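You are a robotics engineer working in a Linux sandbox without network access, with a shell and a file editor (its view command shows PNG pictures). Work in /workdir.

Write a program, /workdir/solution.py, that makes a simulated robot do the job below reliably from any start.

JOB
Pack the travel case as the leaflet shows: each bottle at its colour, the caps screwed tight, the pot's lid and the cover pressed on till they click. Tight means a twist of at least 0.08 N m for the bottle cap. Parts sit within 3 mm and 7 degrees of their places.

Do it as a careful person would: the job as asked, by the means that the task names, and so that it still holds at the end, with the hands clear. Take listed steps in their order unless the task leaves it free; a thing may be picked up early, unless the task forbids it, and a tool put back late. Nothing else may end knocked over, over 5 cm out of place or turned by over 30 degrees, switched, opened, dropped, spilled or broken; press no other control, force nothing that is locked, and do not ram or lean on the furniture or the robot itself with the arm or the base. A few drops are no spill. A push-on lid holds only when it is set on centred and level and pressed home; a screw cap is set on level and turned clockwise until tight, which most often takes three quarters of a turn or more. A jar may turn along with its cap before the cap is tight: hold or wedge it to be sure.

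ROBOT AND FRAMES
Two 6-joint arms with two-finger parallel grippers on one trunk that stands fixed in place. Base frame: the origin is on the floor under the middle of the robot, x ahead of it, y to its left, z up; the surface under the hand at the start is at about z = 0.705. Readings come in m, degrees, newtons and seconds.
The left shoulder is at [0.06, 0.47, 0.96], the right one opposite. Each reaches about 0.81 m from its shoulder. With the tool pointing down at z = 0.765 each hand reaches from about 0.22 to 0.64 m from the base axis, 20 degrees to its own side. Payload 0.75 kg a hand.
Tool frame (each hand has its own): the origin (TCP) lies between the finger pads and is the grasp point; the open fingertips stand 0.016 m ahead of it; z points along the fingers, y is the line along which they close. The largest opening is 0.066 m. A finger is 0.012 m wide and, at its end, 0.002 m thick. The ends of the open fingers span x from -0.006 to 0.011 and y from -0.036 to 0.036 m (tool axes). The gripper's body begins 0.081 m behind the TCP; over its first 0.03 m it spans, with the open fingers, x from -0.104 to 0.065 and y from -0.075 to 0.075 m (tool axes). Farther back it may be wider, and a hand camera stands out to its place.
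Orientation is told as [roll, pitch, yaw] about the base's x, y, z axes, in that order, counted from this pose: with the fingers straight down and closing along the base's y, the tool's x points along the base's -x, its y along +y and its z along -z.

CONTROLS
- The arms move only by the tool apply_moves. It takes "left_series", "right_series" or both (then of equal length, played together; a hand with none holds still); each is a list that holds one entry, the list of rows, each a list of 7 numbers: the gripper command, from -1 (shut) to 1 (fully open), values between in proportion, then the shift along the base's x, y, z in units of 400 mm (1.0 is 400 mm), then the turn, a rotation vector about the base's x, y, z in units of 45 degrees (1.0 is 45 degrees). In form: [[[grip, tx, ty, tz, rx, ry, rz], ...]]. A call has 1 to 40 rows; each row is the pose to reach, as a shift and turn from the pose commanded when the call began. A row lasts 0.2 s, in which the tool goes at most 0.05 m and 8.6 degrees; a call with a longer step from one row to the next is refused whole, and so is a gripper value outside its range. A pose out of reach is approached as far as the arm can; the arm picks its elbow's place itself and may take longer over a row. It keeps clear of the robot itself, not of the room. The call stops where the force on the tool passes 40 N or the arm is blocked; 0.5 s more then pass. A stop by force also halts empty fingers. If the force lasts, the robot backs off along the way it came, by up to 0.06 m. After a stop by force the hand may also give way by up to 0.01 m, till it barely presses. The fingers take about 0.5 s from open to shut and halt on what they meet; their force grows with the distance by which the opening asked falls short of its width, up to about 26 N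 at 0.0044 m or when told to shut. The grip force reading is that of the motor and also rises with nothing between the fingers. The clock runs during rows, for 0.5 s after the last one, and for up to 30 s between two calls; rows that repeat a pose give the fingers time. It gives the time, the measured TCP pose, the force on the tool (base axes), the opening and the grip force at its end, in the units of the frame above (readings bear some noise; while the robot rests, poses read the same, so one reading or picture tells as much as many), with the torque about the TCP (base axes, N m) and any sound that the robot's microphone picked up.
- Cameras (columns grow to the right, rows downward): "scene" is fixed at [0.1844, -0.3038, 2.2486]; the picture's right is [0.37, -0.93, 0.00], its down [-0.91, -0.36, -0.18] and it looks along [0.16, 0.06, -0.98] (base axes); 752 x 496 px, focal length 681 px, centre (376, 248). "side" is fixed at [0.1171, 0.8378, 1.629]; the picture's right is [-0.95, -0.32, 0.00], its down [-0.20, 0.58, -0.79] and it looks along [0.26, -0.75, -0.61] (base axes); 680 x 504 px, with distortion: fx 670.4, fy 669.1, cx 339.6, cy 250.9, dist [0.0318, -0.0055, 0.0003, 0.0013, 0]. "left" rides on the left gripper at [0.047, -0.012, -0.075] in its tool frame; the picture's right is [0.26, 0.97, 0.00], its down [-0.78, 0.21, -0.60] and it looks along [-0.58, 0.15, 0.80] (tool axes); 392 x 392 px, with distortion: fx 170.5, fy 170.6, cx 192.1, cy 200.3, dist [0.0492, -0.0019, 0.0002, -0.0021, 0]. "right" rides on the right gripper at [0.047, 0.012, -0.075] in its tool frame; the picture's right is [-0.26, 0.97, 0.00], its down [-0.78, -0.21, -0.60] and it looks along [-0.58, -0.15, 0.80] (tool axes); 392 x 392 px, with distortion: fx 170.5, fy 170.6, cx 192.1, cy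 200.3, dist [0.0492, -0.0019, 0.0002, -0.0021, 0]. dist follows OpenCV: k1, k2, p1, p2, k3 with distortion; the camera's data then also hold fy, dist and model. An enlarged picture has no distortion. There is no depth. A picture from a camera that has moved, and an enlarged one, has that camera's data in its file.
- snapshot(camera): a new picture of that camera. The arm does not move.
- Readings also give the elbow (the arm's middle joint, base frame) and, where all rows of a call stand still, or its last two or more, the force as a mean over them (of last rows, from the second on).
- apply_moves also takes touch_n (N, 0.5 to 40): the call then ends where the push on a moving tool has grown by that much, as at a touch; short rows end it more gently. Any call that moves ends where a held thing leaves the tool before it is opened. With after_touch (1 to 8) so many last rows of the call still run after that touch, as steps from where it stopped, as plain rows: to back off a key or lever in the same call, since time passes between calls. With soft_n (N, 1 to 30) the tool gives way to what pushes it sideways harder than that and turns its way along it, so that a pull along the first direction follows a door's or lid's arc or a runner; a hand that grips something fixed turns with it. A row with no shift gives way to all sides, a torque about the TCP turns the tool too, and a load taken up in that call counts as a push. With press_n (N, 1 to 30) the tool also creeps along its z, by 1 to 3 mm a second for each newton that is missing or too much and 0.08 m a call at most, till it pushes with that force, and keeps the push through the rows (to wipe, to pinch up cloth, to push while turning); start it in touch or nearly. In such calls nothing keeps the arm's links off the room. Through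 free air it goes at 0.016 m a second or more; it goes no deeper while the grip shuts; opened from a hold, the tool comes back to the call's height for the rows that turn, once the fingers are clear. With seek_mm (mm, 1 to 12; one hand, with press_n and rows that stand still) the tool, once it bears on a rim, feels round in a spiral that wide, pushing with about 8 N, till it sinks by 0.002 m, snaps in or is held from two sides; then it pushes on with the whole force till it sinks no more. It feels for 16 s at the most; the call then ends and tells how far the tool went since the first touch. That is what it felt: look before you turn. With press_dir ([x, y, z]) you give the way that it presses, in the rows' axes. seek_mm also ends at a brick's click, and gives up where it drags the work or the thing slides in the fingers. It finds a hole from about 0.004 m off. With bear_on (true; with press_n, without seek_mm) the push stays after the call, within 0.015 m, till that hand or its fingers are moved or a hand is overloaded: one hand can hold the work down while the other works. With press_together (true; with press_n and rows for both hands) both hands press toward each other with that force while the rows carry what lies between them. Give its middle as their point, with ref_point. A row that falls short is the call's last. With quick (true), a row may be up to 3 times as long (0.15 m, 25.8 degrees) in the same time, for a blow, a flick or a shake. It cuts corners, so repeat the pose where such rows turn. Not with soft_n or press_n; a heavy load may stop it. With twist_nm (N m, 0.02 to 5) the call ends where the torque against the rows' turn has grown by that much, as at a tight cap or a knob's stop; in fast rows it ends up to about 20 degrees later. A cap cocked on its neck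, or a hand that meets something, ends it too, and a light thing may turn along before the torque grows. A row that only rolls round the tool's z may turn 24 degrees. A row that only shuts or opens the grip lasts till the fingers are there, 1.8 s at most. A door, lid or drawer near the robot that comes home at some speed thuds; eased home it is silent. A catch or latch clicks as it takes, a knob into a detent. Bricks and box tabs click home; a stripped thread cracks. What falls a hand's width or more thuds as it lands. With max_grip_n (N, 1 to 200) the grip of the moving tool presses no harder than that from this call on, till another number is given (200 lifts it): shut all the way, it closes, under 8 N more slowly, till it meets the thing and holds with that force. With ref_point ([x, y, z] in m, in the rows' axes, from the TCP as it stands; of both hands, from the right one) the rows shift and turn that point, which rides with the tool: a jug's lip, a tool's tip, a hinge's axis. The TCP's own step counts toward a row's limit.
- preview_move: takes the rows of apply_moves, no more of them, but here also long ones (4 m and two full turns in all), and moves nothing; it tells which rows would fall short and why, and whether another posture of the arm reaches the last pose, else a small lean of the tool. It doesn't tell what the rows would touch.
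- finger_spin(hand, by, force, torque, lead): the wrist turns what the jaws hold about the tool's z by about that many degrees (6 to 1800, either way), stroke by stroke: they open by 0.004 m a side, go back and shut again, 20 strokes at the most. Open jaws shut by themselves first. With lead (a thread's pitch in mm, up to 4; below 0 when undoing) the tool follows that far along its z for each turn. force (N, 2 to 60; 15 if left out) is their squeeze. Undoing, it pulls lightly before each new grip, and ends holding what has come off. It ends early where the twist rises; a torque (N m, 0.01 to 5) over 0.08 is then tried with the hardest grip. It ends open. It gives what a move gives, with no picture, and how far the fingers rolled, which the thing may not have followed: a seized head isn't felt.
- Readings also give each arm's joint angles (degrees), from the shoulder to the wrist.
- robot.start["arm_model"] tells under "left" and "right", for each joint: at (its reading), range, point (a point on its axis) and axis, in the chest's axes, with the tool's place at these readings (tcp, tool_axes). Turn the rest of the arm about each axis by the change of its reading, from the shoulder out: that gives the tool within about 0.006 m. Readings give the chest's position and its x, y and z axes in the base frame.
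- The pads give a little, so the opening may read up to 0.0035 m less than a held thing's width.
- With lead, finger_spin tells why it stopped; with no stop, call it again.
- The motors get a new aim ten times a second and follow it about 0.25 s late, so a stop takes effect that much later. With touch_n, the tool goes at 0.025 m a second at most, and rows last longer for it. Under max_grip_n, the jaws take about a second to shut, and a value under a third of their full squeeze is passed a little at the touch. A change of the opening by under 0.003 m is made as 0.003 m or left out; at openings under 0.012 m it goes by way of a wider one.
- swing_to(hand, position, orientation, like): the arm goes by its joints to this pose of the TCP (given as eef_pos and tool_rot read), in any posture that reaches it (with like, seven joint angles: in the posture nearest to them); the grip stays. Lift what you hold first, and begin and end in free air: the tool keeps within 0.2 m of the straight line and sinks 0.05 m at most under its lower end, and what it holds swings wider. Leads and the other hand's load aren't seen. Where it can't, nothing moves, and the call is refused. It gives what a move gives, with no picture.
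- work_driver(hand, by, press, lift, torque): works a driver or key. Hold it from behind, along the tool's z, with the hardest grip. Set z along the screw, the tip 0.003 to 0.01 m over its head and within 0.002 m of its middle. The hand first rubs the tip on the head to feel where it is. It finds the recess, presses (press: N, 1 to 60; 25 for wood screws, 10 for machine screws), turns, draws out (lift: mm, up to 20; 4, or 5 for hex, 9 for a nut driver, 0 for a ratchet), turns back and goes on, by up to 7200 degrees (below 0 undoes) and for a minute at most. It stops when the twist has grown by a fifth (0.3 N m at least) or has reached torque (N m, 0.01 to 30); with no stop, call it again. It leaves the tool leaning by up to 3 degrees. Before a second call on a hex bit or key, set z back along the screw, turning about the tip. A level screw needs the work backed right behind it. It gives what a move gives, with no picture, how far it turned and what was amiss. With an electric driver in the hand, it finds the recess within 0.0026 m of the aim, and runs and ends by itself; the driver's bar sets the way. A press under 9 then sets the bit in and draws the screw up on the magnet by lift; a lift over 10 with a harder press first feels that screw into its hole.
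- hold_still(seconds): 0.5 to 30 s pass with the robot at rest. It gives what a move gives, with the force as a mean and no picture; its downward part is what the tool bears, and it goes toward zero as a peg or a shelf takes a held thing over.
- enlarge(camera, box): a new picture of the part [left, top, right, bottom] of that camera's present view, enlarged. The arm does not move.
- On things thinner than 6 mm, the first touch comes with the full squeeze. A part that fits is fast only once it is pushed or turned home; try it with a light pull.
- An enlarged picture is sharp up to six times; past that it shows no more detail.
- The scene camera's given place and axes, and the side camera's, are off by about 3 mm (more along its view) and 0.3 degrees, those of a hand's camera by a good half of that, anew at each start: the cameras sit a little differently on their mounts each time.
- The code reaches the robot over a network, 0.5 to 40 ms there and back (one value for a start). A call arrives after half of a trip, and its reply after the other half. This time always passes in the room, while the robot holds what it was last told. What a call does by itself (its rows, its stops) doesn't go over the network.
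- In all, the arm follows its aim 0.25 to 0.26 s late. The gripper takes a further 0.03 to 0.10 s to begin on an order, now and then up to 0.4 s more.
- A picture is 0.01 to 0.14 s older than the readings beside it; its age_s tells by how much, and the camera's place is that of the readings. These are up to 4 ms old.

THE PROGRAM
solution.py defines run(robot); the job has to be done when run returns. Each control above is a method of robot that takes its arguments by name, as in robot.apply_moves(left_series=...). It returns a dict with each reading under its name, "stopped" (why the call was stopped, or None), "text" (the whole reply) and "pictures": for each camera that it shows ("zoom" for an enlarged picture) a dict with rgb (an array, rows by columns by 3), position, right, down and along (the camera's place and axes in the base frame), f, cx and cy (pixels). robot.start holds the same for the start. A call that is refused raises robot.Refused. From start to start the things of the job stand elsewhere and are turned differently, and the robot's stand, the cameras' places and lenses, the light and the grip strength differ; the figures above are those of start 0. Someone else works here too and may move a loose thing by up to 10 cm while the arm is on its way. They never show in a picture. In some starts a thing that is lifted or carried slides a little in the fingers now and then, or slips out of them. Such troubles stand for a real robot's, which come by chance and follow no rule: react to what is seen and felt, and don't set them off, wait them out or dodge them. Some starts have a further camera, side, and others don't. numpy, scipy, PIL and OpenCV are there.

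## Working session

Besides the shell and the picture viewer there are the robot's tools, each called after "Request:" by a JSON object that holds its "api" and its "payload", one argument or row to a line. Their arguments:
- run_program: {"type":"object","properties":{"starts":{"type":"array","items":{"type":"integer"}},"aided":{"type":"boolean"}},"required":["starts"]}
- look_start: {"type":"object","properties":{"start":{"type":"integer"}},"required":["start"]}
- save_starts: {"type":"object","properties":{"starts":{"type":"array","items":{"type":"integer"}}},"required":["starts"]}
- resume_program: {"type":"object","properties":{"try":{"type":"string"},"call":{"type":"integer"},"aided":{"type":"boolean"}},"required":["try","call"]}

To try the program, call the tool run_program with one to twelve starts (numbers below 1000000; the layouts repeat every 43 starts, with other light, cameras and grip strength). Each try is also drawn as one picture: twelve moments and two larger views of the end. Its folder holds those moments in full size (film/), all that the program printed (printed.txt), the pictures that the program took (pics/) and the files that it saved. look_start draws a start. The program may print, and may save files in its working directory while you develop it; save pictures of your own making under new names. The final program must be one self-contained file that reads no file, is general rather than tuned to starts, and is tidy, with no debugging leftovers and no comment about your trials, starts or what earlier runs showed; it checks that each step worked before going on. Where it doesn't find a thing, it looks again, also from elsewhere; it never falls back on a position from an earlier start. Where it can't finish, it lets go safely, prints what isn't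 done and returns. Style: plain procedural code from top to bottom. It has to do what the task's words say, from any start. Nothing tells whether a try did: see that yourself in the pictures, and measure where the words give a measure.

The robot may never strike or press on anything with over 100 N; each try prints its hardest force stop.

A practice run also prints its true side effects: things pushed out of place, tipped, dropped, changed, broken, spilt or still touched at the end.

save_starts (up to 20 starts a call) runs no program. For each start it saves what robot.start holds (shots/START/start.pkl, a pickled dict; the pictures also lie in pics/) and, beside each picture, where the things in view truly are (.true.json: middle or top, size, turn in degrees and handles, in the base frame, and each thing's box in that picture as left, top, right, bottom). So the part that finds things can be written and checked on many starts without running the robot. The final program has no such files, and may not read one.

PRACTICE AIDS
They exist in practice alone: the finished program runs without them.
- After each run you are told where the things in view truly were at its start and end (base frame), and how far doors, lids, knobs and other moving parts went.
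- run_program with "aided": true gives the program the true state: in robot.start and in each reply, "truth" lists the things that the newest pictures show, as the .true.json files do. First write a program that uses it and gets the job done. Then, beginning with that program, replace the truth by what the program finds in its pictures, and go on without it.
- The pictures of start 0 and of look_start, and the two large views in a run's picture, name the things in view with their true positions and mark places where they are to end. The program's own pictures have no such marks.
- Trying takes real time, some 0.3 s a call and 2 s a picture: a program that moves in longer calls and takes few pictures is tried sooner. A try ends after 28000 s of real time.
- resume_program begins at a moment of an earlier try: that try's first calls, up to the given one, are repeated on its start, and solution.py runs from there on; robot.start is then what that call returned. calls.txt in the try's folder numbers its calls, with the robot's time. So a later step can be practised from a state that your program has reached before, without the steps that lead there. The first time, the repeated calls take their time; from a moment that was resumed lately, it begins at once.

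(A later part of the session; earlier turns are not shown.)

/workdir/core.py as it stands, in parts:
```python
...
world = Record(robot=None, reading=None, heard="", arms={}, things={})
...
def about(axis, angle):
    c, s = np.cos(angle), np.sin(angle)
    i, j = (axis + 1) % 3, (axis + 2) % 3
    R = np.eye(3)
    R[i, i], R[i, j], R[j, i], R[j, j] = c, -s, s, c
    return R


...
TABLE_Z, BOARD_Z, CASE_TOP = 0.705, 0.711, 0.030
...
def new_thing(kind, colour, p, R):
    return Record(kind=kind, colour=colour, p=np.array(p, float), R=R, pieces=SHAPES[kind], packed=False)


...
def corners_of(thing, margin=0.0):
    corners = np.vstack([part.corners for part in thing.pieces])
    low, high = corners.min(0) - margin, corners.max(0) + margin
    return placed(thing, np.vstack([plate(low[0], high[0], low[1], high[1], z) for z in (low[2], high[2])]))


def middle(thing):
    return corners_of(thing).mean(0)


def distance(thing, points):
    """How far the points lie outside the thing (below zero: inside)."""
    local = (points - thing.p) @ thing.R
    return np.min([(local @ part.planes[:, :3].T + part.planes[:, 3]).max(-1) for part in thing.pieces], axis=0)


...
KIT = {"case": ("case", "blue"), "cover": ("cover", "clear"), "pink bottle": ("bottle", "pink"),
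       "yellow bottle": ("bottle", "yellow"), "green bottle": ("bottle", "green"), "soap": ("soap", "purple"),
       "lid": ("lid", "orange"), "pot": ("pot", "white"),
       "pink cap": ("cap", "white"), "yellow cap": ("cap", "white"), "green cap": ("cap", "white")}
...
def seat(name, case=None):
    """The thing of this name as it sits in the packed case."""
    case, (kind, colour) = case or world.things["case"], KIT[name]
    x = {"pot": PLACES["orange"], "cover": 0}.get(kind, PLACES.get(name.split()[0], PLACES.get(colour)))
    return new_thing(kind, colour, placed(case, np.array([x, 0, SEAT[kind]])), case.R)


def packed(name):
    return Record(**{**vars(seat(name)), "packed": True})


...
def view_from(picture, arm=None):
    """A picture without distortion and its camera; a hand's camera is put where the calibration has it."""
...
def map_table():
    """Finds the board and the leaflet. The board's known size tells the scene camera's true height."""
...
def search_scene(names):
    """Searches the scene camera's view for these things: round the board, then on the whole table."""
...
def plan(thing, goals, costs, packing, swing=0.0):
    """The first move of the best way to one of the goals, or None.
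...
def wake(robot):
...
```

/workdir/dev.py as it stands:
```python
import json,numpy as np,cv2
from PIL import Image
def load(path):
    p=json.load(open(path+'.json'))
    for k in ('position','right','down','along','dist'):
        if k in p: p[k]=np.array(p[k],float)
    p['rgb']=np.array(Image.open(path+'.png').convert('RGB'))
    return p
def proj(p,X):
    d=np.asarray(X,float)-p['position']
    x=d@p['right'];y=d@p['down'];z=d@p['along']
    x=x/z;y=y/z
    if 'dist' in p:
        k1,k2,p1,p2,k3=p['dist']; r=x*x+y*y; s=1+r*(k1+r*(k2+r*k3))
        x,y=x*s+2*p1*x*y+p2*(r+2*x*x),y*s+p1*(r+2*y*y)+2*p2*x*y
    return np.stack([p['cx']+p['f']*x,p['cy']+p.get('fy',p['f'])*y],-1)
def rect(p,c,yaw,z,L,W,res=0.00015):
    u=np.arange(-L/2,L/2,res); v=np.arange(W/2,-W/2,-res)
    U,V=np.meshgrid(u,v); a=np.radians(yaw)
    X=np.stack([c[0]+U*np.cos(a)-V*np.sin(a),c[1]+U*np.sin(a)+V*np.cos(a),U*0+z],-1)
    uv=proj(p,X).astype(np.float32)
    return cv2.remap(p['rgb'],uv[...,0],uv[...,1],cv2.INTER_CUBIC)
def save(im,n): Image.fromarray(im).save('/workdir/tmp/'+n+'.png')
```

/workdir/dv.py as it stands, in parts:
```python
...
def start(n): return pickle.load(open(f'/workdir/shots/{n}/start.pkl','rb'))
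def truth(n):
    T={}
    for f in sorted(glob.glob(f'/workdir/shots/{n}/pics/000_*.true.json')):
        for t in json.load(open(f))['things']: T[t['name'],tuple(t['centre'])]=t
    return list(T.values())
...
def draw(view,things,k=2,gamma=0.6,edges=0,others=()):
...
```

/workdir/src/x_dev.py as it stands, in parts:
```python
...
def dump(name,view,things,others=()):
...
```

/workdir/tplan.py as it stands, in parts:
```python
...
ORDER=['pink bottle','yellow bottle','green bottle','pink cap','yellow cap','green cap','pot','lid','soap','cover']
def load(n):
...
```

Request:
{"api": "run_program", "payload": {
  "starts": [119,120,122,123,124,125,127,128,129,130,131,132]
}}

```text
start 119: the program ran to its end; ended at 1200 s after 891 calls; force stops 0; side effects: none; picture: runs/049_start119/film.png
truly, at the start (base frame, m): travel case middle [0.414, -0.142, 0.726], turned 173.0 degrees; pink travel bottle middle [0.548, 0.03, 0.75], turned -150.0 degrees; yellow travel bottle middle [0.461, 0.008, 0.75], turned -75.0 degrees; green travel bottle middle [0.431, 0.064, 0.75], turned 51.0 degrees; travel cream pot middle [0.311, -0.223, 0.729], turned 107.0 degrees; guest soap middle [0.249, -0.213, 0.739], turned -160.0 degrees; bottle cap middle [0.277, -0.042, 0.72], turned 57.0 degrees; bottle cap middle [0.396, 0.008, 0.72], turned -85.0 degrees; bottle cap middle [0.363, 0.09, 0.72], turned -91.0 degrees; pot lid middle [0.328, -0.422, 0.717], turned 139.0 degrees; clear case cover middle [0.534, -0.324, 0.739], turned 126.0 degrees; travel kit board middle [0.402, -0.169, 0.708], turned -92.0 degrees
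truly, at the end (base frame, m): travel case middle [0.406, -0.148, 0.726], turned 170.0 degrees; pink travel bottle middle [0.484, -0.162, 0.756], turned 141.0 degrees; yellow travel bottle middle [0.446, -0.155, 0.756], turned 103.0 degrees; green travel bottle middle [0.409, -0.149, 0.756], turned 159.0 degrees; travel cream pot middle [0.368, -0.141, 0.747], turned -140.0 degrees; guest soap middle [0.328, -0.135, 0.749], turned 170.0 degrees; bottle cap middle [0.409, -0.149, 0.792], turned -77.0 degrees; bottle cap middle [0.446, -0.155, 0.792], turned 179.0 degrees; bottle cap middle [0.484, -0.162, 0.792], turned 79.0 degrees; pot lid middle [0.368, -0.141, 0.764], turned -52.0 degrees; clear case cover middle [0.406, -0.148, 0.777], turned -10.0 degrees; travel case leaflet middle [0.401, -0.694, 0.838], turned -106.0 degrees
Setback: the cap is not in the fingers as it should be
The case is packed.

start 120: the program ran to its end; ended at 1172 s after 890 calls; force stops 0; side effects: none; picture: runs/049_start120/film.png
truly, at the start (base frame, m): travel case middle [0.403, -0.164, 0.726], turned -175.0 degrees; pink travel bottle middle [0.588, 0.096, 0.75], turned -143.0 degrees; yellow travel bottle middle [0.504, 0.059, 0.75], turned -88.0 degrees; green travel bottle middle [0.422, 0.127, 0.75], turned -170.0 degrees; travel cream pot middle [0.32, -0.26, 0.729], turned 164.0 degrees; guest soap middle [0.42, -0.328, 0.739], turned 84.0 degrees; bottle cap middle [0.359, -0.049, 0.72], turned -116.0 degrees; bottle cap middle [0.342, 0.017, 0.72], turned -40.0 degrees; bottle cap middle [0.31, 0.116, 0.72], turned -47.0 degrees; pot lid middle [0.363, -0.363, 0.717], turned 8.0 degrees; clear case cover middle [0.573, -0.234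, 0.759], turned -88.0 degrees; travel kit board middle [0.45, -0.103, 0.708], turned -88.0 degrees; travel case leaflet middle [0.444, -0.642, 0.838], turned -109.0 degrees
truly, at the end (base frame, m): travel case middle [0.404, -0.166, 0.726], turned -176.0 degrees; pink travel bottle middle [0.484, -0.161, 0.756], turned -145.0 degrees; yellow travel bottle middle [0.445, -0.163, 0.756], turned 111.0 degrees; green travel bottle middle [0.407, -0.167, 0.756], turned -16.0 degrees; travel cream pot middle [0.366, -0.168, 0.747], turned 107.0 degrees; guest soap middle [0.324, -0.172, 0.749], turned -176.0 degrees; bottle cap middle [0.445, -0.163, 0.792], turned -12.0 degrees; bottle cap middle [0.407, -0.167, 0.792], turned 27.0 degrees; bottle cap middle [0.484, -0.161, 0.792], turned 158.0 degrees; pot lid middle [0.366, -0.168, 0.764], turned -18.0 degrees; clear case cover middle [0.404, -0.166, 0.777], turned 4.0 degrees; travel case leaflet middle [0.444, -0.642, 0.838], turned -109.0 degrees
The case is packed.

start 122: the program ran to its end; ended at 1698 s after 1156 calls; force stops 0; side effects: none; picture: runs/049_start122/film.png
truly, at the start (base frame, m): travel case middle [0.51, -0.12, 0.726], turned -90.0 degrees; pink travel bottle middle [0.663, 0.084, 0.75], turned -112.0 degrees; yellow travel bottle middle [0.539, 0.04, 0.75], turned 165.0 degrees; green travel bottle middle [0.473, 0.077, 0.75], turned 104.0 degrees; travel cream pot middle [0.42, -0.187, 0.729], turned 21.0 degrees; guest soap middle [0.349, -0.156, 0.739], turned -97.0 degrees; bottle cap middle [0.363, -0.071, 0.72], turned -53.0 degrees; bottle cap middle [0.435, -0.03, 0.72], turned 117.0 degrees; bottle cap middle [0.438, 0.125, 0.72], turned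 72.0 degrees; pot lid middle [0.358, -0.335, 0.717], turned -22.0 degrees; clear case cover middle [0.621, -0.156, 0.739], turned 103.0 degrees; travel kit board middle [0.505, -0.12, 0.708], turned -90.0 degrees
truly, at the end (base frame, m): travel case middle [0.479, -0.169, 0.726], turned -67.0 degrees; pink travel bottle middle [0.448, -0.096, 0.756], turned 148.0 degrees; yellow travel bottle middle [0.463, -0.131, 0.756], turned 57.0 degrees; green travel bottle middle [0.478, -0.166, 0.756], turned 173.0 degrees; travel cream pot middle [0.495, -0.204, 0.747], turned -60.0 degrees; guest soap middle [0.511, -0.243, 0.749], turned 113.0 degrees; bottle cap middle [0.448, -0.096, 0.792], turned 29.0 degrees; bottle cap middle [0.478, -0.166, 0.792], turned -12.0 degrees; bottle cap middle [0.463, -0.131, 0.792], turned 59.0 degrees; pot lid middle [0.495, -0.204, 0.764], turned -134.0 degrees; clear case cover middle [0.479, -0.169, 0.777], turned 113.0 degrees; travel case leaflet middle [0.524, -0.649, 0.838], turned -107.0 degrees
Setback: out of reach of the right arm
Setback: out of reach of the right arm
Setback: out of reach of the right arm
Setback: out of reach of the right arm
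Setback: out of reach of the right arm
Setback: the cover is not in the fingers as it should be
The case is packed.

start 123: the program ran to its end; ended at 1162 s after 759 calls; force stops 0; side effects: none; picture: runs/049_start123/film.png
truly, at the start (base frame, m): travel case middle [0.378, 0.031, 0.726], turned -154.0 degrees; pink travel bottle middle [0.561, 0.258, 0.75], turned -165.0 degrees; yellow travel bottle middle [0.453, 0.156, 0.75], turned -99.0 degrees; green travel bottle middle [0.412, 0.255, 0.75], turned -83.0 degrees; travel cream pot middle [0.326, -0.11, 0.729], turned -139.0 degrees; guest soap middle [0.394, -0.1, 0.739], turned 75.0 degrees; bottle cap middle [0.36, 0.142, 0.72], turned 145.0 degrees; bottle cap middle [0.333, 0.197, 0.72], turned 7.0 degrees; bottle cap middle [0.327, 0.269, 0.72], turned -90.0 degrees; pot lid middle [0.311, -0.191, 0.717], turned 3.0 degrees; clear case cover middle [0.549, -0.038, 0.739], turned -79.0 degrees; travel kit board middle [0.439, 0.029, 0.708], turned -91.0 degrees; travel case leaflet middle [0.466, -0.486, 0.838], turned -112.0 degrees; cotton wipe middle [0.74, -0.183, 0.707], its own corners [[0.699, -0.233, 0.706], [0.764, -0.24, 0.708], [0.78, -0.133, 0.706], [0.715, -0.126, 0.707]], 100% lying open
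truly, at the end (base frame, m): travel case middle [0.376, 0.036, 0.726], turned -154.0 degrees; pink travel bottle middle [0.446, 0.07, 0.756], turned 34.0 degrees; yellow travel bottle middle [0.412, 0.054, 0.756], turned 100.0 degrees; green travel bottle middle [0.378, 0.038, 0.756], turned -108.0 degrees; travel cream pot middle [0.341, 0.019, 0.747], turned 49.0 degrees; guest soap middle [0.304, 0.001, 0.749], turned 26.0 degrees; bottle cap middle [0.378, 0.038, 0.792], turned 60.0 degrees; bottle cap middle [0.412, 0.054, 0.792], turned 153.0 degrees; bottle cap middle [0.446, 0.07, 0.792], turned 65.0 degrees; pot lid middle [0.341, 0.019, 0.764], turned 148.0 degrees; clear case cover middle [0.376, 0.036, 0.777], turned -154.0 degrees; travel case leaflet middle [0.466, -0.486, 0.838], turned -112.0 degrees
The case is packed.
Unsure: the pink cap is screwed down, but its twist was not felt
Unsure: the yellow cap is screwed down, but its twist was not felt

start 124: the program ran to its end; ended at 1315 s after 948 calls; force stops 0; side effects: none; picture: runs/049_start124/film.png
truly, at the start (base frame, m): travel case middle [0.457, 0.032, 0.726], turned -165.0 degrees; pink travel bottle middle [0.548, 0.196, 0.75], turned -89.0 degrees; yellow travel bottle middle [0.524, 0.131, 0.75], turned -89.0 degrees; green travel bottle middle [0.521, 0.293, 0.721], turned 179.0 degrees; travel cream pot middle [0.335, -0.165, 0.729], turned -130.0 degrees; guest soap middle [0.484, -0.2, 0.739], turned 37.0 degrees; bottle cap middle [0.299, 0.102, 0.719], turned 109.0 degrees; bottle cap middle [0.298, 0.166, 0.718], turned -103.0 degrees; bottle cap middle [0.411, 0.226, 0.72], turned 47.0 degrees; pot lid middle [0.349, -0.251, 0.717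], turned -116.0 degrees; clear case cover middle [0.606, -0.163, 0.739], turned 82.0 degrees; travel kit board middle [0.465, -0.03, 0.708], turned -89.0 degrees
truly, at the end (base frame, m): travel case middle [0.408, 0.036, 0.726], turned -140.0 degrees; pink travel bottle middle [0.469, 0.086, 0.756], turned -171.0 degrees; yellow travel bottle middle [0.44, 0.062, 0.756], turned 51.0 degrees; green travel bottle middle [0.411, 0.038, 0.756], turned 47.0 degrees; travel cream pot middle [0.379, 0.011, 0.747], turned 47.0 degrees; guest soap middle [0.347, -0.015, 0.749], turned 40.0 degrees; bottle cap middle [0.44, 0.062, 0.792], turned 152.0 degrees; bottle cap middle [0.411, 0.038, 0.792], turned 46.0 degrees; bottle cap middle [0.469, 0.086, 0.792], turned -153.0 degrees; pot lid middle [0.379, 0.011, 0.764], turned 29.0 degrees; clear case cover middle [0.408, 0.036, 0.777], turned -140.0 degrees; travel case leaflet middle [0.438, -0.538, 0.838], turned -107.0 degrees
Setback: the cap is not in the fingers as it should be
Setback: the green cap lies otherwise than planned
The case is packed.

start 125: the program ran to its end; ended at 1317 s after 1116 calls; force stops 0; side effects: none; picture: runs/049_start125/film.png
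truly, at the start (base frame, m): travel case middle [0.415, 0.019, 0.726], turned -88.0 degrees; pink travel bottle middle [0.515, 0.26, 0.75], turned 156.0 degrees; yellow travel bottle middle [0.504, 0.186, 0.75], turned -75.0 degrees; green travel bottle middle [0.398, 0.198, 0.75], turned 154.0 degrees; travel cream pot middle [0.346, -0.141, 0.729], turned 77.0 degrees; guest soap middle [0.433, -0.237, 0.739], turned 118.0 degrees; bottle cap middle [0.351, 0.067, 0.72], turned 155.0 degrees; bottle cap middle [0.302, 0.11, 0.72], turned 104.0 degrees; bottle cap middle [0.286, 0.235, 0.72], turned 127.0 degrees; pot lid middle [0.368, -0.223, 0.717], turned 1.0 degrees; clear case cover middle [0.532, -0.092, 0.739], turned -87.0 degrees; travel kit board middle [0.41, 0.019, 0.708], turned -88.0 degrees; cotton wipe middle [0.69, -0.183, 0.707], its own corners [[0.649, -0.233, 0.706], [0.714, -0.239, 0.708], [0.731, -0.132, 0.706], [0.665, -0.126, 0.707]], 100% lying open
truly, at the end (base frame, m): travel case middle [0.416, 0.021, 0.726], turned -87.0 degrees; pink travel bottle middle [0.412, 0.099, 0.756], turned 37.0 degrees; yellow travel bottle middle [0.414, 0.061, 0.756], turned 1.0 degrees; green travel bottle middle [0.415, 0.023, 0.756], turned 172.0 degrees; travel cream pot middle [0.418, -0.018, 0.747], turned -10.0 degrees; guest soap middle [0.433, -0.236, 0.739], turned 118.0 degrees; bottle cap middle [0.412, 0.099, 0.792], turned -132.0 degrees; bottle cap middle [0.415, 0.023, 0.792], turned -172.0 degrees; bottle cap middle [0.414, 0.061, 0.792], turned -62.0 degrees; pot lid middle [0.418, -0.018, 0.764], turned -86.0 degrees; clear case cover middle [0.532, -0.092, 0.739], turned -87.0 degrees; travel case leaflet middle [0.405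, -0.5, 0.838], turned -108.0 degrees
Setback: no way was found to the next thing
Setback: no way was found to the next thing
Setback: no way was found to the next thing
Setback: no way was found to the next thing
Setback: the soap lies otherwise than planned
Setback: no way was found to the next thing
Setback: the soap lies otherwise than planned
Setback: no way was found to the next thing
Setback: no way was found to the next thing
Setback: no way was found to the next thing
Setback: no way was found to the next thing
Setback: no way was found to the next thing
Setback: no way was found to the next thing
Setback: no way was found to the next thing
Not done: soap, cover

start 127: the program ran to its end; ended at 1332 s after 1002 calls; force stops 0; side effects: none; picture: runs/049_start127/film.png
truly, at the start (base frame, m): travel case middle [0.449, -0.038, 0.726], turned -90.0 degrees; pink travel bottle middle [0.514, 0.282, 0.721], turned 3.0 degrees; yellow travel bottle middle [0.509, 0.155, 0.75], turned -165.0 degrees; green travel bottle middle [0.45, 0.182, 0.75], turned -90.0 degrees; travel cream pot middle [0.302, -0.104, 0.729], turned 36.0 degrees; guest soap middle [0.533, 0.086, 0.739], turned -121.0 degrees; bottle cap middle [0.391, 0.048, 0.72], turned 159.0 degrees; bottle cap middle [0.411, 0.126, 0.72], turned -160.0 degrees; bottle cap middle [0.386, 0.228, 0.718], turned 97.0 degrees; pot lid middle [0.355, -0.2, 0.717], turned -44.0 degrees; clear case cover middle [0.598, -0.106, 0.739], turned -76.0 degrees; travel kit board middle [0.444, -0.038, 0.708], turned -90.0 degrees
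truly, at the end (base frame, m): travel case middle [0.43, -0.069, 0.726], turned -48.0 degrees; pink travel bottle middle [0.377, -0.01, 0.756], turned -79.0 degrees; yellow travel bottle middle [0.402, -0.038, 0.756], turned -115.0 degrees; green travel bottle middle [0.428, -0.067, 0.756], turned 138.0 degrees; travel cream pot middle [0.457, -0.098, 0.747], turned 18.0 degrees; guest soap middle [0.484, -0.128, 0.749], turned 132.0 degrees; bottle cap middle [0.377, -0.01, 0.792], turned 132.0 degrees; bottle cap middle [0.402, -0.038, 0.792], turned 103.0 degrees; bottle cap middle [0.428, -0.067, 0.792], turned -85.0 degrees; pot lid middle [0.457, -0.098, 0.764], turned 28.0 degrees; clear case cover middle [0.43, -0.069, 0.777], turned -48.0 degrees; travel case leaflet middle [0.462, -0.55, 0.838], turned -108.0 degrees
The case is packed.
Unsure: the pink cap is screwed down, but its twist was not felt

start 128: the program ran to its end; ended at 1245 s after 950 calls; force stops 0; side effects: none; picture: runs/049_start128/film.png
truly, at the start (base frame, m): travel case middle [0.46, -0.12, 0.726], turned -90.0 degrees; pink travel bottle middle [0.511, 0.194, 0.721], turned -176.0 degrees; yellow travel bottle middle [0.49, 0.069, 0.75], turned 159.0 degrees; green travel bottle middle [0.428, 0.091, 0.75], turned -57.0 degrees; travel cream pot middle [0.337, -0.163, 0.729], turned 104.0 degrees; guest soap middle [0.38, -0.223, 0.739], turned -54.0 degrees; bottle cap middle [0.3, -0.014, 0.72], turned 157.0 degrees; bottle cap middle [0.333, 0.063, 0.72], turned 144.0 degrees; bottle cap middle [0.343, 0.132, 0.72], turned 136.0 degrees; pot lid middle [0.387, -0.308, 0.717], turned -53.0 degrees; clear case cover middle [0.616, -0.258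, 0.739], turned 4.0 degrees; travel kit board middle [0.455, -0.12, 0.708], turned -90.0 degrees; travel case leaflet middle [0.454, -0.637, 0.838], turned -109.0 degrees; cotton wipe middle [0.74, -0.333, 0.707], its own corners [[0.699, -0.383, 0.706], [0.764, -0.39, 0.708], [0.78, -0.283, 0.706], [0.715, -0.276, 0.706]], 100% lying open; cotton wipe middle [0.776, -0.453, 0.726], its own corners [[0.78, -0.496, 0.724], [0.813, -0.438, 0.724], [0.814, -0.435, 0.726], [0.782, -0.493, 0.727]], 57% lying open; cotton wipe middle [0.772, -0.451, 0.721], its own corners [[0.767, -0.409, 0.721], [0.735, -0.467, 0.72], [0.734, -0.469, 0.722], [0.766, -0.411, 0.724]], 57% lying open
truly, at the end (base frame, m): travel case middle [0.438, -0.133, 0.726], turned -77.0 degrees; pink travel bottle middle [0.419, -0.057, 0.756], turned 90.0 degrees; yellow travel bottle middle [0.428, -0.093, 0.756], turned 61.0 degrees; green travel bottle middle [0.437, -0.131, 0.756], turned -176.0 degrees; travel cream pot middle [0.447, -0.171, 0.747], turned -168.0 degrees; guest soap middle [0.456, -0.211, 0.749], turned 103.0 degrees; bottle cap middle [0.419, -0.057, 0.792], turned 112.0 degrees; bottle cap middle [0.437, -0.131, 0.792], turned -95.0 degrees; bottle cap middle [0.428, -0.093, 0.792], turned -136.0 degrees; pot lid middle [0.447, -0.171, 0.764], turned -174.0 degrees; clear case cover middle [0.438, -0.133, 0.777], turned -77.0 degrees; travel case leaflet middle [0.454, -0.637, 0.838], turned -109.0 degrees
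The case is packed.

start 129: the program ran to its end; ended at 1249 s after 894 calls; force stops 0; side effects: none; picture: runs/049_start129/film.png
truly, at the start (base frame, m): travel case middle [0.476, -0.11, 0.726], turned -89.0 degrees; pink travel bottle middle [0.582, 0.14, 0.75], turned 28.0 degrees; yellow travel bottle middle [0.563, 0.016, 0.75], turned 125.0 degrees; green travel bottle middle [0.457, 0.083, 0.75], turned -79.0 degrees; travel cream pot middle [0.341, -0.267, 0.729], turned 75.0 degrees; guest soap middle [0.491, -0.366, 0.739], turned -51.0 degrees; bottle cap middle [0.395, -0.095, 0.72], turned -28.0 degrees; bottle cap middle [0.325, 0.05, 0.72], turned -52.0 degrees; bottle cap middle [0.319, 0.117, 0.72], turned -178.0 degrees; pot lid middle [0.399, -0.344, 0.717], turned 69.0 degrees; clear case cover middle [0.612, -0.145, 0.739], turned 103.0 degrees; travel kit board middle [0.471, -0.11, 0.708], turned -89.0 degrees
truly, at the end (base frame, m): travel case middle [0.429, -0.269, 0.726], turned -41.0 degrees; pink travel bottle middle [0.369, -0.218, 0.756], turned 150.0 degrees; yellow travel bottle middle [0.398, -0.242, 0.756], turned -177.0 degrees; green travel bottle middle [0.427, -0.267, 0.756], turned 172.0 degrees; travel cream pot middle [0.458, -0.295, 0.747], turned -175.0 degrees; guest soap middle [0.489, -0.321, 0.749], turned 139.0 degrees; bottle cap middle [0.427, -0.267, 0.792], turned -39.0 degrees; bottle cap middle [0.369, -0.218, 0.792], turned -146.0 degrees; bottle cap middle [0.398, -0.242, 0.792], turned -157.0 degrees; pot lid middle [0.458, -0.295, 0.764], turned 29.0 degrees; clear case cover middle [0.429, -0.269, 0.777], turned 139.0 degrees; travel case leaflet middle [0.462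, -0.652, 0.838], turned -107.0 degrees
The case is packed.

start 130: the program ran to its end; ended at 1487 s after 1096 calls; force stops 0; side effects: none; picture: runs/049_start130/film.png
truly, at the start (base frame, m): travel case middle [0.41, -0.07, 0.726], turned -90.0 degrees; pink travel bottle middle [0.518, 0.254, 0.721], turned 178.0 degrees; yellow travel bottle middle [0.495, 0.059, 0.75], turned -124.0 degrees; green travel bottle middle [0.443, 0.249, 0.721], turned -3.0 degrees; travel cream pot middle [0.275, -0.132, 0.729], turned -117.0 degrees; guest soap middle [0.479, -0.108, 0.739], turned -98.0 degrees; bottle cap middle [0.305, -0.038, 0.72], turned 26.0 degrees; bottle cap middle [0.246, 0.117, 0.72], turned 136.0 degrees; bottle cap middle [0.363, 0.133, 0.72], turned 82.0 degrees; pot lid middle [0.296, -0.319, 0.717], turned -138.0 degrees; clear case cover middle [0.508, -0.245, 0.739], turned -98.0 degrees; travel kit board middle [0.405, -0.07, 0.708], turned -90.0 degrees; travel case leaflet middle [0.392, -0.602, 0.838], turned -107.0 degrees
truly, at the end (base frame, m): travel case middle [0.411, -0.06, 0.726], turned -79.0 degrees; pink travel bottle middle [0.395, 0.017, 0.756], turned 169.0 degrees; yellow travel bottle middle [0.403, -0.021, 0.756], turned 88.0 degrees; green travel bottle middle [0.411, -0.058, 0.756], turned -133.0 degrees; travel cream pot middle [0.419, -0.099, 0.747], turned 163.0 degrees; guest soap middle [0.426, -0.138, 0.749], turned -79.0 degrees; bottle cap middle [0.395, 0.017, 0.792], turned 63.0 degrees; bottle cap middle [0.403, -0.021, 0.792], turned -161.0 degrees; bottle cap middle [0.411, -0.058, 0.792], turned -59.0 degrees; pot lid middle [0.419, -0.099, 0.764], turned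 -82.0 degrees; clear case cover middle [0.411, -0.06, 0.777], turned -79.0 degrees; travel case leaflet middle [0.392, -0.602, 0.838], turned -107.0 degrees
Setback: the right arm was stopped on its way
Setback: the right arm was stopped on its way
Setback: the right arm was stopped on its way
The case is packed.

start 131: the program ran to its end; ended at 1250 s after 902 calls; force stops 0; side effects: none; picture: runs/049_start131/film.png
truly, at the start (base frame, m): travel case middle [0.419, -0.097, 0.726], turned 77.0 degrees; pink travel bottle middle [0.524, 0.127, 0.75], turned 123.0 degrees; yellow travel bottle middle [0.438, 0.053, 0.75], turned -101.0 degrees; green travel bottle middle [0.378, 0.09, 0.75], turned -123.0 degrees; travel cream pot middle [0.324, -0.163, 0.729], turned -105.0 degrees; guest soap middle [0.335, -0.099, 0.739], turned 72.0 degrees; bottle cap middle [0.278, -0.063, 0.72], turned 21.0 degrees; bottle cap middle [0.326, -0.014, 0.72], turned -100.0 degrees; bottle cap middle [0.324, 0.102, 0.72], turned -96.0 degrees; pot lid middle [0.36, -0.326, 0.717], turned -67.0 degrees; clear case cover middle [0.523, -0.205, 0.759], turned -90.0 degrees; travel kit board middle [0.405, -0.07, 0.708], turned -90.0 degrees; travel case leaflet middle [0.411, -0.596, 0.838], turned -108.0 degrees; cotton wipe middle [0.69, -0.283, 0.707], its own corners [[0.649, -0.333, 0.706], [0.714, -0.34, 0.708], [0.73, -0.233, 0.706], [0.665, -0.226, 0.707]], 100% lying open
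truly, at the end (base frame, m): travel case middle [0.413, -0.104, 0.726], turned 73.0 degrees; pink travel bottle middle [0.39, -0.18, 0.756], turned 180.0 degrees; yellow travel bottle middle [0.402, -0.144, 0.756], turned -174.0 degrees; green travel bottle middle [0.413, -0.107, 0.756], turned -171.0 degrees; travel cream pot middle [0.424, -0.067, 0.747], turned -75.0 degrees; guest soap middle [0.436, -0.028, 0.749], turned 73.0 degrees; bottle cap middle [0.39, -0.18, 0.792], turned -59.0 degrees; bottle cap middle [0.402, -0.144, 0.792], turned -8.0 degrees; bottle cap middle [0.413, -0.107, 0.792], turned -131.0 degrees; pot lid middle [0.424, -0.067, 0.764], turned 22.0 degrees; clear case cover middle [0.413, -0.104, 0.777], turned -107.0 degrees; travel case leaflet middle [0.411, -0.596, 0.838], turned -108.0 degrees
Setback: the bottle is not in the fingers as it should be
The case is packed.
Unsure: the pink cap is screwed down, but its twist was not felt
Unsure: the green cap is screwed down, but its twist was not felt

start 132: the program ran to its end; ended at 1298 s after 915 calls; force stops 0; side effects: none; picture: runs/049_start132/film.png
truly, at the start (base frame, m): travel case middle [0.474, -0.034, 0.726], turned -90.0 degrees; pink travel bottle middle [0.614, 0.223, 0.75], turned 14.0 degrees; yellow travel bottle middle [0.534, 0.083, 0.75], turned -81.0 degrees; green travel bottle middle [0.467, 0.17, 0.75], turned -164.0 degrees; travel cream pot middle [0.315, -0.196, 0.729], turned -140.0 degrees; guest soap middle [0.401, -0.164, 0.739], turned -111.0 degrees; bottle cap middle [0.373, 0.008, 0.72], turned 113.0 degrees; bottle cap middle [0.338, 0.126, 0.72], turned 130.0 degrees; bottle cap middle [0.448, 0.233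, 0.718], turned -173.0 degrees; pot lid middle [0.409, -0.275, 0.717], turned -90.0 degrees; clear case cover middle [0.594, -0.097, 0.739], turned -72.0 degrees; travel kit board middle [0.469, -0.034, 0.708], turned -90.0 degrees
truly, at the end (base frame, m): travel case middle [0.46, -0.109, 0.726], turned -47.0 degrees; pink travel bottle middle [0.406, -0.052, 0.756], turned -72.0 degrees; yellow travel bottle middle [0.432, -0.08, 0.756], turned 108.0 degrees; green travel bottle middle [0.458, -0.108, 0.756], turned -99.0 degrees; travel cream pot middle [0.486, -0.138, 0.747], turned -51.0 degrees; guest soap middle [0.515, -0.168, 0.749], turned 132.0 degrees; bottle cap middle [0.406, -0.052, 0.792], turned -41.0 degrees; bottle cap middle [0.432, -0.08, 0.792], turned -19.0 degrees; bottle cap middle [0.458, -0.108, 0.792], turned 132.0 degrees; pot lid middle [0.486, -0.138, 0.764], turned 28.0 degrees; clear case cover middle [0.46, -0.109, 0.777], turned 133.0 degrees; travel case leaflet middle [0.458, -0.548, 0.838], turned -106.0 degrees
The case is packed.
```

View /workdir/runs/049_start125/film.png

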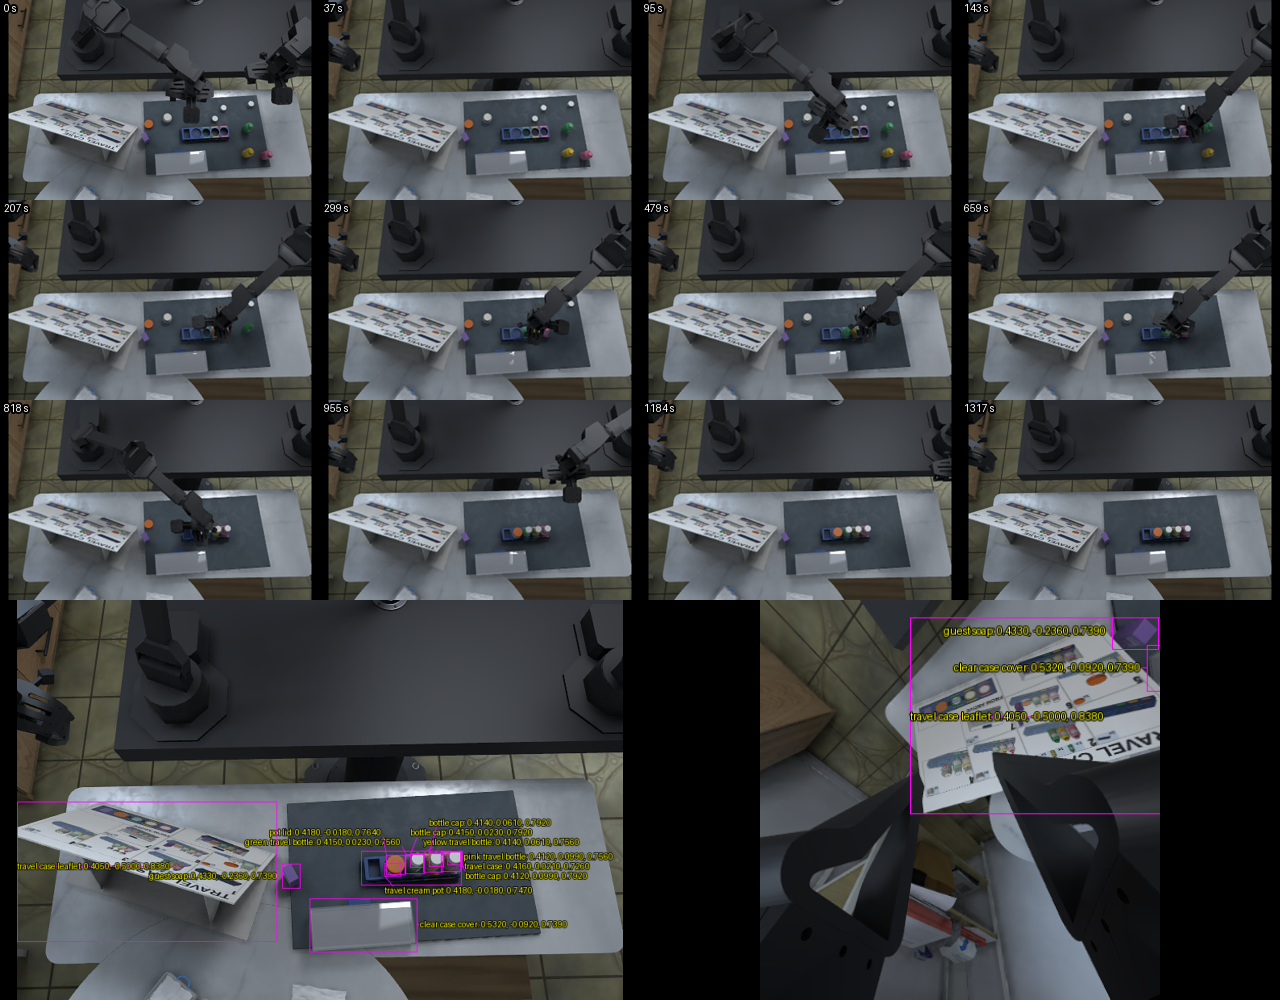

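```bash
cd /workdir; ls runs/049_start125 runs/049_start125/pics | head -30; ls runs/049_start125/pics | wc -l; tail -5 runs/049_start125/calls.txt; ls runs/*/t001.json | wc -l; for d in runs/0[34]*; do [ -f $d/t005.json ] && [ $(stat -c %s $d/t005.json) -gt 10 ] && echo -n "$d "; done
```

```text
runs/049_start125:
calls.txt
film
film.png
pics
printed.txt
solution.py

runs/049_start125/pics:
000_left.json
000_left.png
000_right.json
000_right.png
000_scene.json
000_scene.png
000_side.json
000_side.png
007_zoom.json
007_zoom.png
008_zoom.json
008_zoom.png
009_zoom.json
009_zoom.png
011_scene.json
011_scene.png
012_zoom.json
012_zoom.png
013_zoom.json
013_zoom.png
014_zoom.json
980
1112 1313.0 s enlarge
1113 1313.1 s enlarge
1114 1313.2 s enlarge
1115 1313.3 s enlarge
1116 1317.0 s apply_moves
101
runs/033_start44 runs/033_start45 runs/033_start47 runs/033_start49 runs/033_start53 runs/033_start54 runs/033_start58 runs/033_start60 runs/033_start64 runs/033_start66 runs/033_start71 runs/033_start72 runs/034_start45 runs/034_start47 runs/034_start49 runs/034_start52 runs/034_start59 runs/034_start61 runs/034_start62 runs/034_start66 runs/034_start67 runs/034_start68 runs/034_start69 runs/034_start70 runs/039_start100 runs/039_start101 runs/039_start102 runs/039_start103 runs/039_start104 runs/039_start105 runs/039_start92 runs/039_start93 runs/039_start95 runs/039_start96 runs/039_start98 runs/039_start99 runs/045_start104 runs/046_start104 runs/047_start104 
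```

```bash
cd /workdir && cat tplan.py; ls shots | tr '\n' ' '; cat tru.py | head -40
```

```text
from dv import *
S.DEBUG='-v' in sys.argv
ORDER=['pink bottle','yellow bottle','green bottle','pink cap','yellow cap','green cap','pot','lid','soap','cover']
def load(n):
    st=start(n); wake(Fake(st)); T=world.things; v=world.cameras['scene']; caps=['pink cap','yellow cap','green cap']
    for t in true_things(truth(n)):
        name=caps.pop(0) if t.kind=='cap' else t.colour+' bottle' if t.kind=='bottle' else t.kind
        T[name]=t
    if 'leaflet' not in T: T['leaflet']=new_thing('leaflet','white',T['board'].p+[0,-.51,-.006],about(2,np.radians(-108)))
    for name,t in T.items():
        if t.kind=='bottle' and t.R[2,2]<.5:
            c=middle(t); z=-t.R[:,2]*np.sign(t.R[0,2]+t.R[1,2]*1e-9)*0+t.R[:,2]; R=about(2,np.arctan2(z[1],z[0]))@ON_FACE; T[name]=moved(t,c-R[:,2]*.039,R)
    return T
if __name__=='__main__':
  for n in [int(a) for a in sys.argv[1:] if a!='-v']:
    T=load(n); t0=time.time(); out=[]
    r=neck_reach(T['case'])
    if r>SCREW_REACH+.008:
        m=plan_case()
        if m is None: out.append('CASE-NONE')
        else: out.append('case %.0f->%.0f d%.0f a%.0f'%(r*1e3,neck_reach(m.goal)*1e3,norm(m.goal.p-T['case'].p)*1e3,np.degrees(norm(turn_between(m.goal.R,T['case'].R))))); T['case']=m.goal
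    for name in ORDER:
        if name not in T: out.append(name+'?'); continue
        s=''
        for k in range(6):
            m=plan(T[name],[seat(name)],[0],True)
            if m is None: s+='NONE'; break
            s+=m.arm.name[0]+('%.0f'%(m.width*1e3) if name=='cover' else ''); T[name]=m.goal
            if m.last: break
        T[name]=seat(name); T[name].packed=True; out.append(s)
    print(n,'%.0fs'%(time.time()-t0),' '.join(out),flush=True)
0 1 10 11 12 13 14 15 16 17 18 19 2 20 21 22 23 24 25 26 27 28 29 3 30 31 32 33 34 35 36 37 38 39 4 40 41 5 6 7 8 9 import json,pickle,glob,sys,numpy as np
from dv import *
run=sys.argv[1]; key=sys.argv[2]
for n in map(int,sys.argv[3:]):
    f=glob.glob(f'runs/{run}/v{n:03d}_*')[0]; v,th,_=pickle.load(open(f,'rb')); T=json.load(open(f'runs/{run}/t{n:03d}.json'))
    s=' '.join('%s y%.0f t%s'%(np.array(t['centre'])*1e3,t['yaw'],t['tilt']) for t in T if key in t['name'])
    print(f.split('/')[-1][:-4],s,'| est',*['%s %s %s'%(t.kind,(middle(t)*1e3).round(1),t.R[:,2]) for t in th if t.colour in key or t.kind in key])
```

Request:
{"api": "save_starts", "payload": {
  "starts": [125,122,130]
}}

```text
shots/125: start.pkl, pics/000_scene.true.json, pics/000_right.true.json, pics/000_left.true.json, pics/000_side.true.json
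shots/122: start.pkl, pics/000_scene.true.json, pics/000_right.true.json, pics/000_left.true.json, pics/000_side.true.json
shots/130: start.pkl, pics/000_scene.true.json, pics/000_right.true.json, pics/000_left.true.json, pics/000_side.true.json
```

```bash
cd /workdir && cat dv.py; cat > t125.py <<'F'
from tplan import *
T=load(125)
print({k:(middle(t)*1e3).round() for k,t in T.items()})
T['leaflet']=new_thing('leaflet','white',[0.405,-0.5,TABLE_Z],about(2,np.radians(-108)))
print([ (t['name'],t['centre'],t['yaw'],t.get('size')) for t in truth(125) if 'leaf' in t['name']])
for name in ORDER[:8]: T[name]=packed(name)
print('soap-leaflet',distance(T['leaflet'],corners_of(T['soap'])).min())
for dy in (0,.005,.01,.02):
    T['leaflet'].p[1]=-0.5+dy
    t0=time.time(); m=plan(T['soap'],[seat('soap')],[0],True)
    print(dy,m and (m.arm.name,m.width,m.last,m.start.R[:,2]),time.time()-t0)
F
OMP_NUM_THREADS=1 python3 t125.py; grep -n "" runs/049_start125/calls.txt | awk '$2>900 && $2<1060' | awk '{print $1,$2,$4}' | cut -d: -f2 | tr '\n' ';' | cut -c1-3000
```

```text
"""development helpers"""
import pickle,json,glob,numpy as np,cv2,time,sys
import core as S
from core import *
from dev import save
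np.set_printoptions(precision=2,suppress=True,linewidth=190)
S.DEBUG='-v' in sys.argv; S.log=lambda *a: S.DEBUG and print(*a); S.dump=S.state=S.save_state=lambda *a:None
class Fake:
    def __init__(s,start): s.start=start
def start(n): return pickle.load(open(f'/workdir/shots/{n}/start.pkl','rb'))
def truth(n):
    T={}
    for f in sorted(glob.glob(f'/workdir/shots/{n}/pics/000_*.true.json')):
        for t in json.load(open(f))['things']: T[t['name'],tuple(t['centre'])]=t
    return list(T.values())
KINDS={'travel case':('case','blue',.015),'pink travel bottle':('bottle','pink',.039),'yellow travel bottle':('bottle','yellow',.039),'green travel bottle':('bottle','green',.039),
 'travel cream pot':('pot','white',.018),'guest soap':('soap','purple',.028),'bottle cap':('cap','white',.009),'pot lid':('lid','orange',.0065),'clear case cover':('cover','clear',.048),'travel kit board':('board','dark',-.003),'travel case leaflet':('leaflet','white',.133)}
def true_things(T,upright_only=False):
    out=[]
    for t in T:
        if t['name'] not in KINDS: continue
        k,c,h=KINDS[t['name']]; R=about(2,np.radians(t['yaw']))
        if t['tilt']>60:
            if upright_only: continue
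            R=R@about(0,np.pi/2)
        out.append(new_thing(k,c,np.array(t['centre'])-R[:,2]*h,R))
    return out
def draw(view,things,k=2,gamma=0.6,edges=0,others=()):
    im=cv2.resize((255*(view.image/255)**gamma).astype(np.uint8),None,fx=k,fy=k,interpolation=cv2.INTER_CUBIC)
    for t in things:
        for corners,col in outlines(t):
            P,N=contour(view,corners); ok=in_sight(view,P,[] if t.kind=='finger' else [b for b in [*things,*others,*view.fingers] if b is not t and b.kind not in('board','case')])
            if not ok.any(): continue
            P,N=P[ok],N[ok]; uv=project(view,P); off=find_edges(view,P,N,col,edges) if edges else np.zeros(len(P))
            for u,o in zip(uv,off): cv2.circle(im,tuple(((u+.5)*k-.5).round().astype(int)),1 if k>1 else 0,(0,255,0) if abs(o)<1.2 else (255,0,0),-1)
    return im
def tile(ims,n):
    ims=list(ims); ims+=[ims[0]*0]*(-len(ims)%n)
    return np.vstack([np.hstack(ims[i:i+n]) for i in range(0,len(ims),n)])

class Off:
    """offline robot: serves enlarged scene pictures from a 4x mosaic"""
    def __init__(s,n):
        s.start,s.m=pickle.load(open(f'/workdir/runs/021_start{n}/mosaic.pkl','rb')); s.n=0; s.big={}; world.scene_shift=np.zeros(3)
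        for cam,(pic,tiles) in s.m.items():
            v=view_from(pic); H,W=v.image.shape[:2]; big=cv2.resize(v.image,None,fx=4,fy=4,interpolation=cv2.INTER_CUBIC)
            for t in tiles:
                u=view_from(t); K=np.array([[u.f,0,u.centre[0]],[0,u.f,u.centre[1]],[0,0,1]]); K2=np.array([[4*v.f,0,4*v.centre[0]+1.5],[0,4*v.f,4*v.centre[1]+1.5],[0,0,1]])
                Hm=K2@v.R.T@u.R@np.linalg.inv(K); im=cv2.warpPerspective(u.image,Hm,(4*W,4*H),flags=cv2.INTER_CUBIC); m=cv2.warpPerspective(np.ones(u.image.shape[:2],np.float32),Hm,(4*W,4*H))
                m=cv2.erode(m,np.ones((5,5)))>.99; big[m]=im[m]
            s.big[cam]=big.clip(0,255),v
    def snapshot(s,camera): return {'pictures':{camera:s.m[camera][0]}}
    def enlarge(s,camera,box):
        s.n+=1; p=s.m[camera][0]; big,v=s.big[camera]; H,W=v.image.shape[:2]; k=min(4,W/(box[2]-box[0]))
        im=big[4*box[1]:4*box[3],4*box[0]:4*box[2]]; w,h=round(im.shape[1]*k/4),round(im.shape[0]*k/4); k=w/(box[2]-box[0]); im=cv2.resize(im,None,fx=k/4,fy=k/4,interpolation=cv2.INTER_AREA); c=(v.centre+.5-box[:2])*k
        return {'pictures':{'zoom':dict(rgb=im,f=v.f*k,cx=c[0],cy=c[1],**{k:p[k] for k in('position','right','down','along')})}}
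{'deck': array([  0.,   0., 800.]), 'case': array([415.,  19., 726.]), 'pink bottle': array([515., 260., 750.]), 'yellow bottle': array([504., 186., 750.]), 'green bottle': array([398., 198., 750.]), 'pot': array([ 346., -141.,  729.]), 'soap': array([ 433., -237.,  739.]), 'pink cap': array([351.,  67., 720.]), 'yellow cap': array([302., 110., 720.]), 'green cap': array([286., 235., 720.]), 'lid': array([ 368., -223.,  717.]), 'cover': array([532., -92., 739.]), 'board': array([410.,  19., 708.]), 'leaflet': array([ 410., -491.,  837.])}
[]
soap-leaflet 0.028190981146979266
0 ('right', 0.036, True, array([ 0.18, -0.33, -0.93])) 0.43602871894836426
0.005 ('right', 0.036, True, array([ 0.18, -0.33, -0.93])) 0.43990468978881836
0.01 ('right', 0.036, True, array([ 0.18, -0.33, -0.93])) 0.41577959060668945
0.02 ('right', 0.036, True, array([ 0.23, -0.44, -0.87])) 0.47074198722839355
685 900.1 apply_moves;686 900.8 apply_moves;687 901.6 apply_moves;688 902.3 apply_moves;689 902.4 enlarge;690 903.6 apply_moves;691 905.4 apply_moves;692 906.1 apply_moves;693 906.9 apply_moves;694 907.6 apply_moves;695 907.6 enlarge;696 909.0 apply_moves;697 909.0 enlarge;698 911.8 enlarge;699 920.4 apply_moves;700 921.5 apply_moves;701 921.6 enlarge;702 926.6 enlarge;703 929.8 enlarge;704 930.0 enlarge;705 932.3 enlarge;706 932.5 enlarge;707 932.7 enlarge;708 935.0 enlarge;709 935.2 enlarge;710 935.4 enlarge;711 935.5 enlarge;712 935.6 enlarge;713 935.7 enlarge;714 935.8 enlarge;715 936.1 enlarge;716 936.2 enlarge;717 936.3 enlarge;718 936.4 enlarge;719 936.5 enlarge;720 936.6 enlarge;721 936.7 enlarge;722 936.8 enlarge;723 942.4 apply_moves;724 942.4 enlarge;725 942.5 enlarge;726 944.7 apply_moves;727 944.8 enlarge;728 944.9 enlarge;729 944.9 enlarge;730 945.0 enlarge;731 949.9 apply_moves;732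 955.4 apply_moves;733 955.5 enlarge;734 955.6 enlarge;735 955.6 enlarge;736 957.6 apply_moves;737 957.7 enlarge;738 957.8 enlarge;739 961.2 apply_moves;740 961.2 enlarge;741 963.3 apply_moves;742 963.4 enlarge;743 966.6 apply_moves;744 970.3 apply_moves;745 970.3 enlarge;746 970.4 enlarge;747 970.5 enlarge;748 970.6 enlarge;749 974.2 apply_moves;750 974.2 enlarge;751 974.4 enlarge;752 974.6 enlarge;753 974.7 enlarge;754 974.7 enlarge;755 974.8 enlarge;756 974.9 enlarge;757 975.2 enlarge;758 975.3 enlarge;759 975.4 enlarge;760 975.5 enlarge;761 975.6 enlarge;762 975.7 enlarge;763 975.7 enlarge;764 975.8 enlarge;765 981.4 apply_moves;766 981.5 enlarge;767 981.5 enlarge;768 983.8 apply_moves;769 983.8 enlarge;770 983.9 enlarge;771 984.0 enlarge;772 984.1 enlarge;773 984.1 enlarge;774 989.0 apply_moves;775 994.6 apply_moves;776 994.7 enlarge;777 994.8 enlarge;778 994.9 enlarge;779 996.9 apply_moves;780 996.9 enlarge;781 997.0 enlarge;782 1000.4 apply_moves;783 1000.5 enlarge;784 1002.5 apply_moves;785 1002.5 enlarge;786 1005.7 apply_moves;787 1009.3 apply_moves;788 1009.3 enlarge;789 1009.5 enlarge;790 1009.5 enlarge;791 1013.1 apply_moves;792 1014.9 apply_moves;793 1023.6 apply_moves;794 1026.0 apply_moves;795 1026.0 enlarge;796 1026.1 enlarge;797 1026.2 enlarge;798 1026.3 enlarge;799 1027.2 apply_moves;800 1029.0 apply_moves;801 1037.7 apply_moves;802 1038.7 apply_moves;803 1038.7 enlarge;804 1041.7 enlarge;805 1042.0 enlarge;806 1042.0 enlarge;807 1042.1 enlarge;808 1042.2 enlarge;809 1042.3 enlarge;810 1042.7 enlarge;811 1042.8 enlarge;812 1042.8 enlarge;813 1042.9 enlarge;814 1043.0 enlarge;815 1043.1 enlarge;816 1043.2 enlarge;817 1043.3 enlarge;818 1045.1 enlarge;819 1045.2 enlarge;820 1045.5 enlarge;821 1045.5 enlarge;822 1045.6 enlarge;823 1045.7 enlarge;824 1045.8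 enlarge;825 1045.9 enlarge;826 1046.2 enlarge;827 1046.3 enlarge;828 1046.4 enlarge;829 1046.5 enlarge;830 1046.5 enlarge;831 1046.6 enlarge;832 1046.7 enlarge;833 1046.8 enlarge;834 1052.4 apply_moves;835 1052.4 enlarge;836 1052.5 enlarge;837 1054.7 apply_moves;838 1054.7 enlarge;839 105
```

```bash
cd /workdir && cat > rep.py <<'F'
"""replays the first mapping of a run from its saved pictures"""
from dv import *
import os
from PIL import Image
def pic(path):
    d=json.load(open(path[:-4]+'.json')); d['rgb']=np.array(Image.open(path).convert('RGB')); return d
class Replay:
    def __init__(s,run,n,first=1):
        s.start=start(n); s.files=[f for f in sorted(glob.glob(f'runs/{run}/pics/*.png'),key=lambda f:int(os.path.basename(f).split('_')[0])) if int(os.path.basename(f).split('_')[0])>=first]
    def next(s,k):
        s.last=s.files.pop(0); return {'pictures':{k:pic(s.last)}}
    def enlarge(s,camera,box): return s.next('zoom')
    def snapshot(s,camera): return s.next(camera)
if __name__=='__main__':
    run=sys.argv[1]; n=int(run.split('start')[1]); r=Replay(run,n); wake(r); map_table(); print(r.last); search_scene(list(KIT)); print(r.last)
    for k,t in world.things.items(): print(k,(middle(t)*1e3).round(),np.degrees(np.arctan2(t.R[1,0],t.R[0,0])).round(),t.R[2].round(2),round(getattr(t,'share',0),2))
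    print(world.scene_shift)
    pickle.dump({k:v for k,v in vars(world).items() if k!='robot'},open('tmp/rep.pkl','wb'))
    v=view_from(pic(sorted(glob.glob(f'runs/{run}/pics/*zoom.png'))[0])); Image.fromarray(draw(v,[t for k,t in world.things.items() if k!='deck'],2,edges=3)).save('tmp/a.png')
F
head -c 600 runs/049_start125/pics/007_zoom.json; OMP_NUM_THREADS=1 python3 rep.py 049_start125
```

```text
{"position": [0.6419, -0.1767, 1.8267], "right": [0.022, 0.9998, 0.0], "down": [0.9444, -0.0208, -0.328], "along": [-0.328, 0.0072, -0.9447], "f": 740.5, "cx": 321.3, "cy": 211.9, "age_s": 0.092}runs/049_start125/pics/011_scene.png
runs/049_start125/pics/051_zoom.png
deck [  0.   0. 800.] 0.0 [0. 0. 1.] 0
board [410.  22. 708.] 92.0 [0. 0. 1.] 0.67
leaflet [ 411. -471.  838.] -108.0 [ 0. -0.  1.] 0
case [414.  22. 726.] -88.0 [0. 0. 1.] 0.81
cover [531. -90. 738.] -87.0 [0. 1. 0.] 0.86
pink bottle [514. 264. 750.] -0.0 [0. 0. 1.] 0.97
yellow bottle [503. 189. 750.] -0.0 [0. 0. 1.] 0.94
green bottle [397. 202. 750.] -0.0 [-0.  0.  1.] 0.93
soap [ 431. -234.  739.] 118.0 [-0.  0.  1.] 0.96
lid [ 366. -220.  718.] 0.0 [-0.  0.  1.] 0.61
pot [ 344. -138.  729.] -0.0 [ 0. -0.  1.] 1.0
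pink cap [350.  71. 720.] -51.0 [-0.  0.  1.] 0.99
yellow cap [285. 239. 720.] 0.0 [-0.  0.  1.] 0.76
green cap [301. 114. 720.] -26.0 [-0.  0.  1.] 0.73
[0.   0.   0.01]
```

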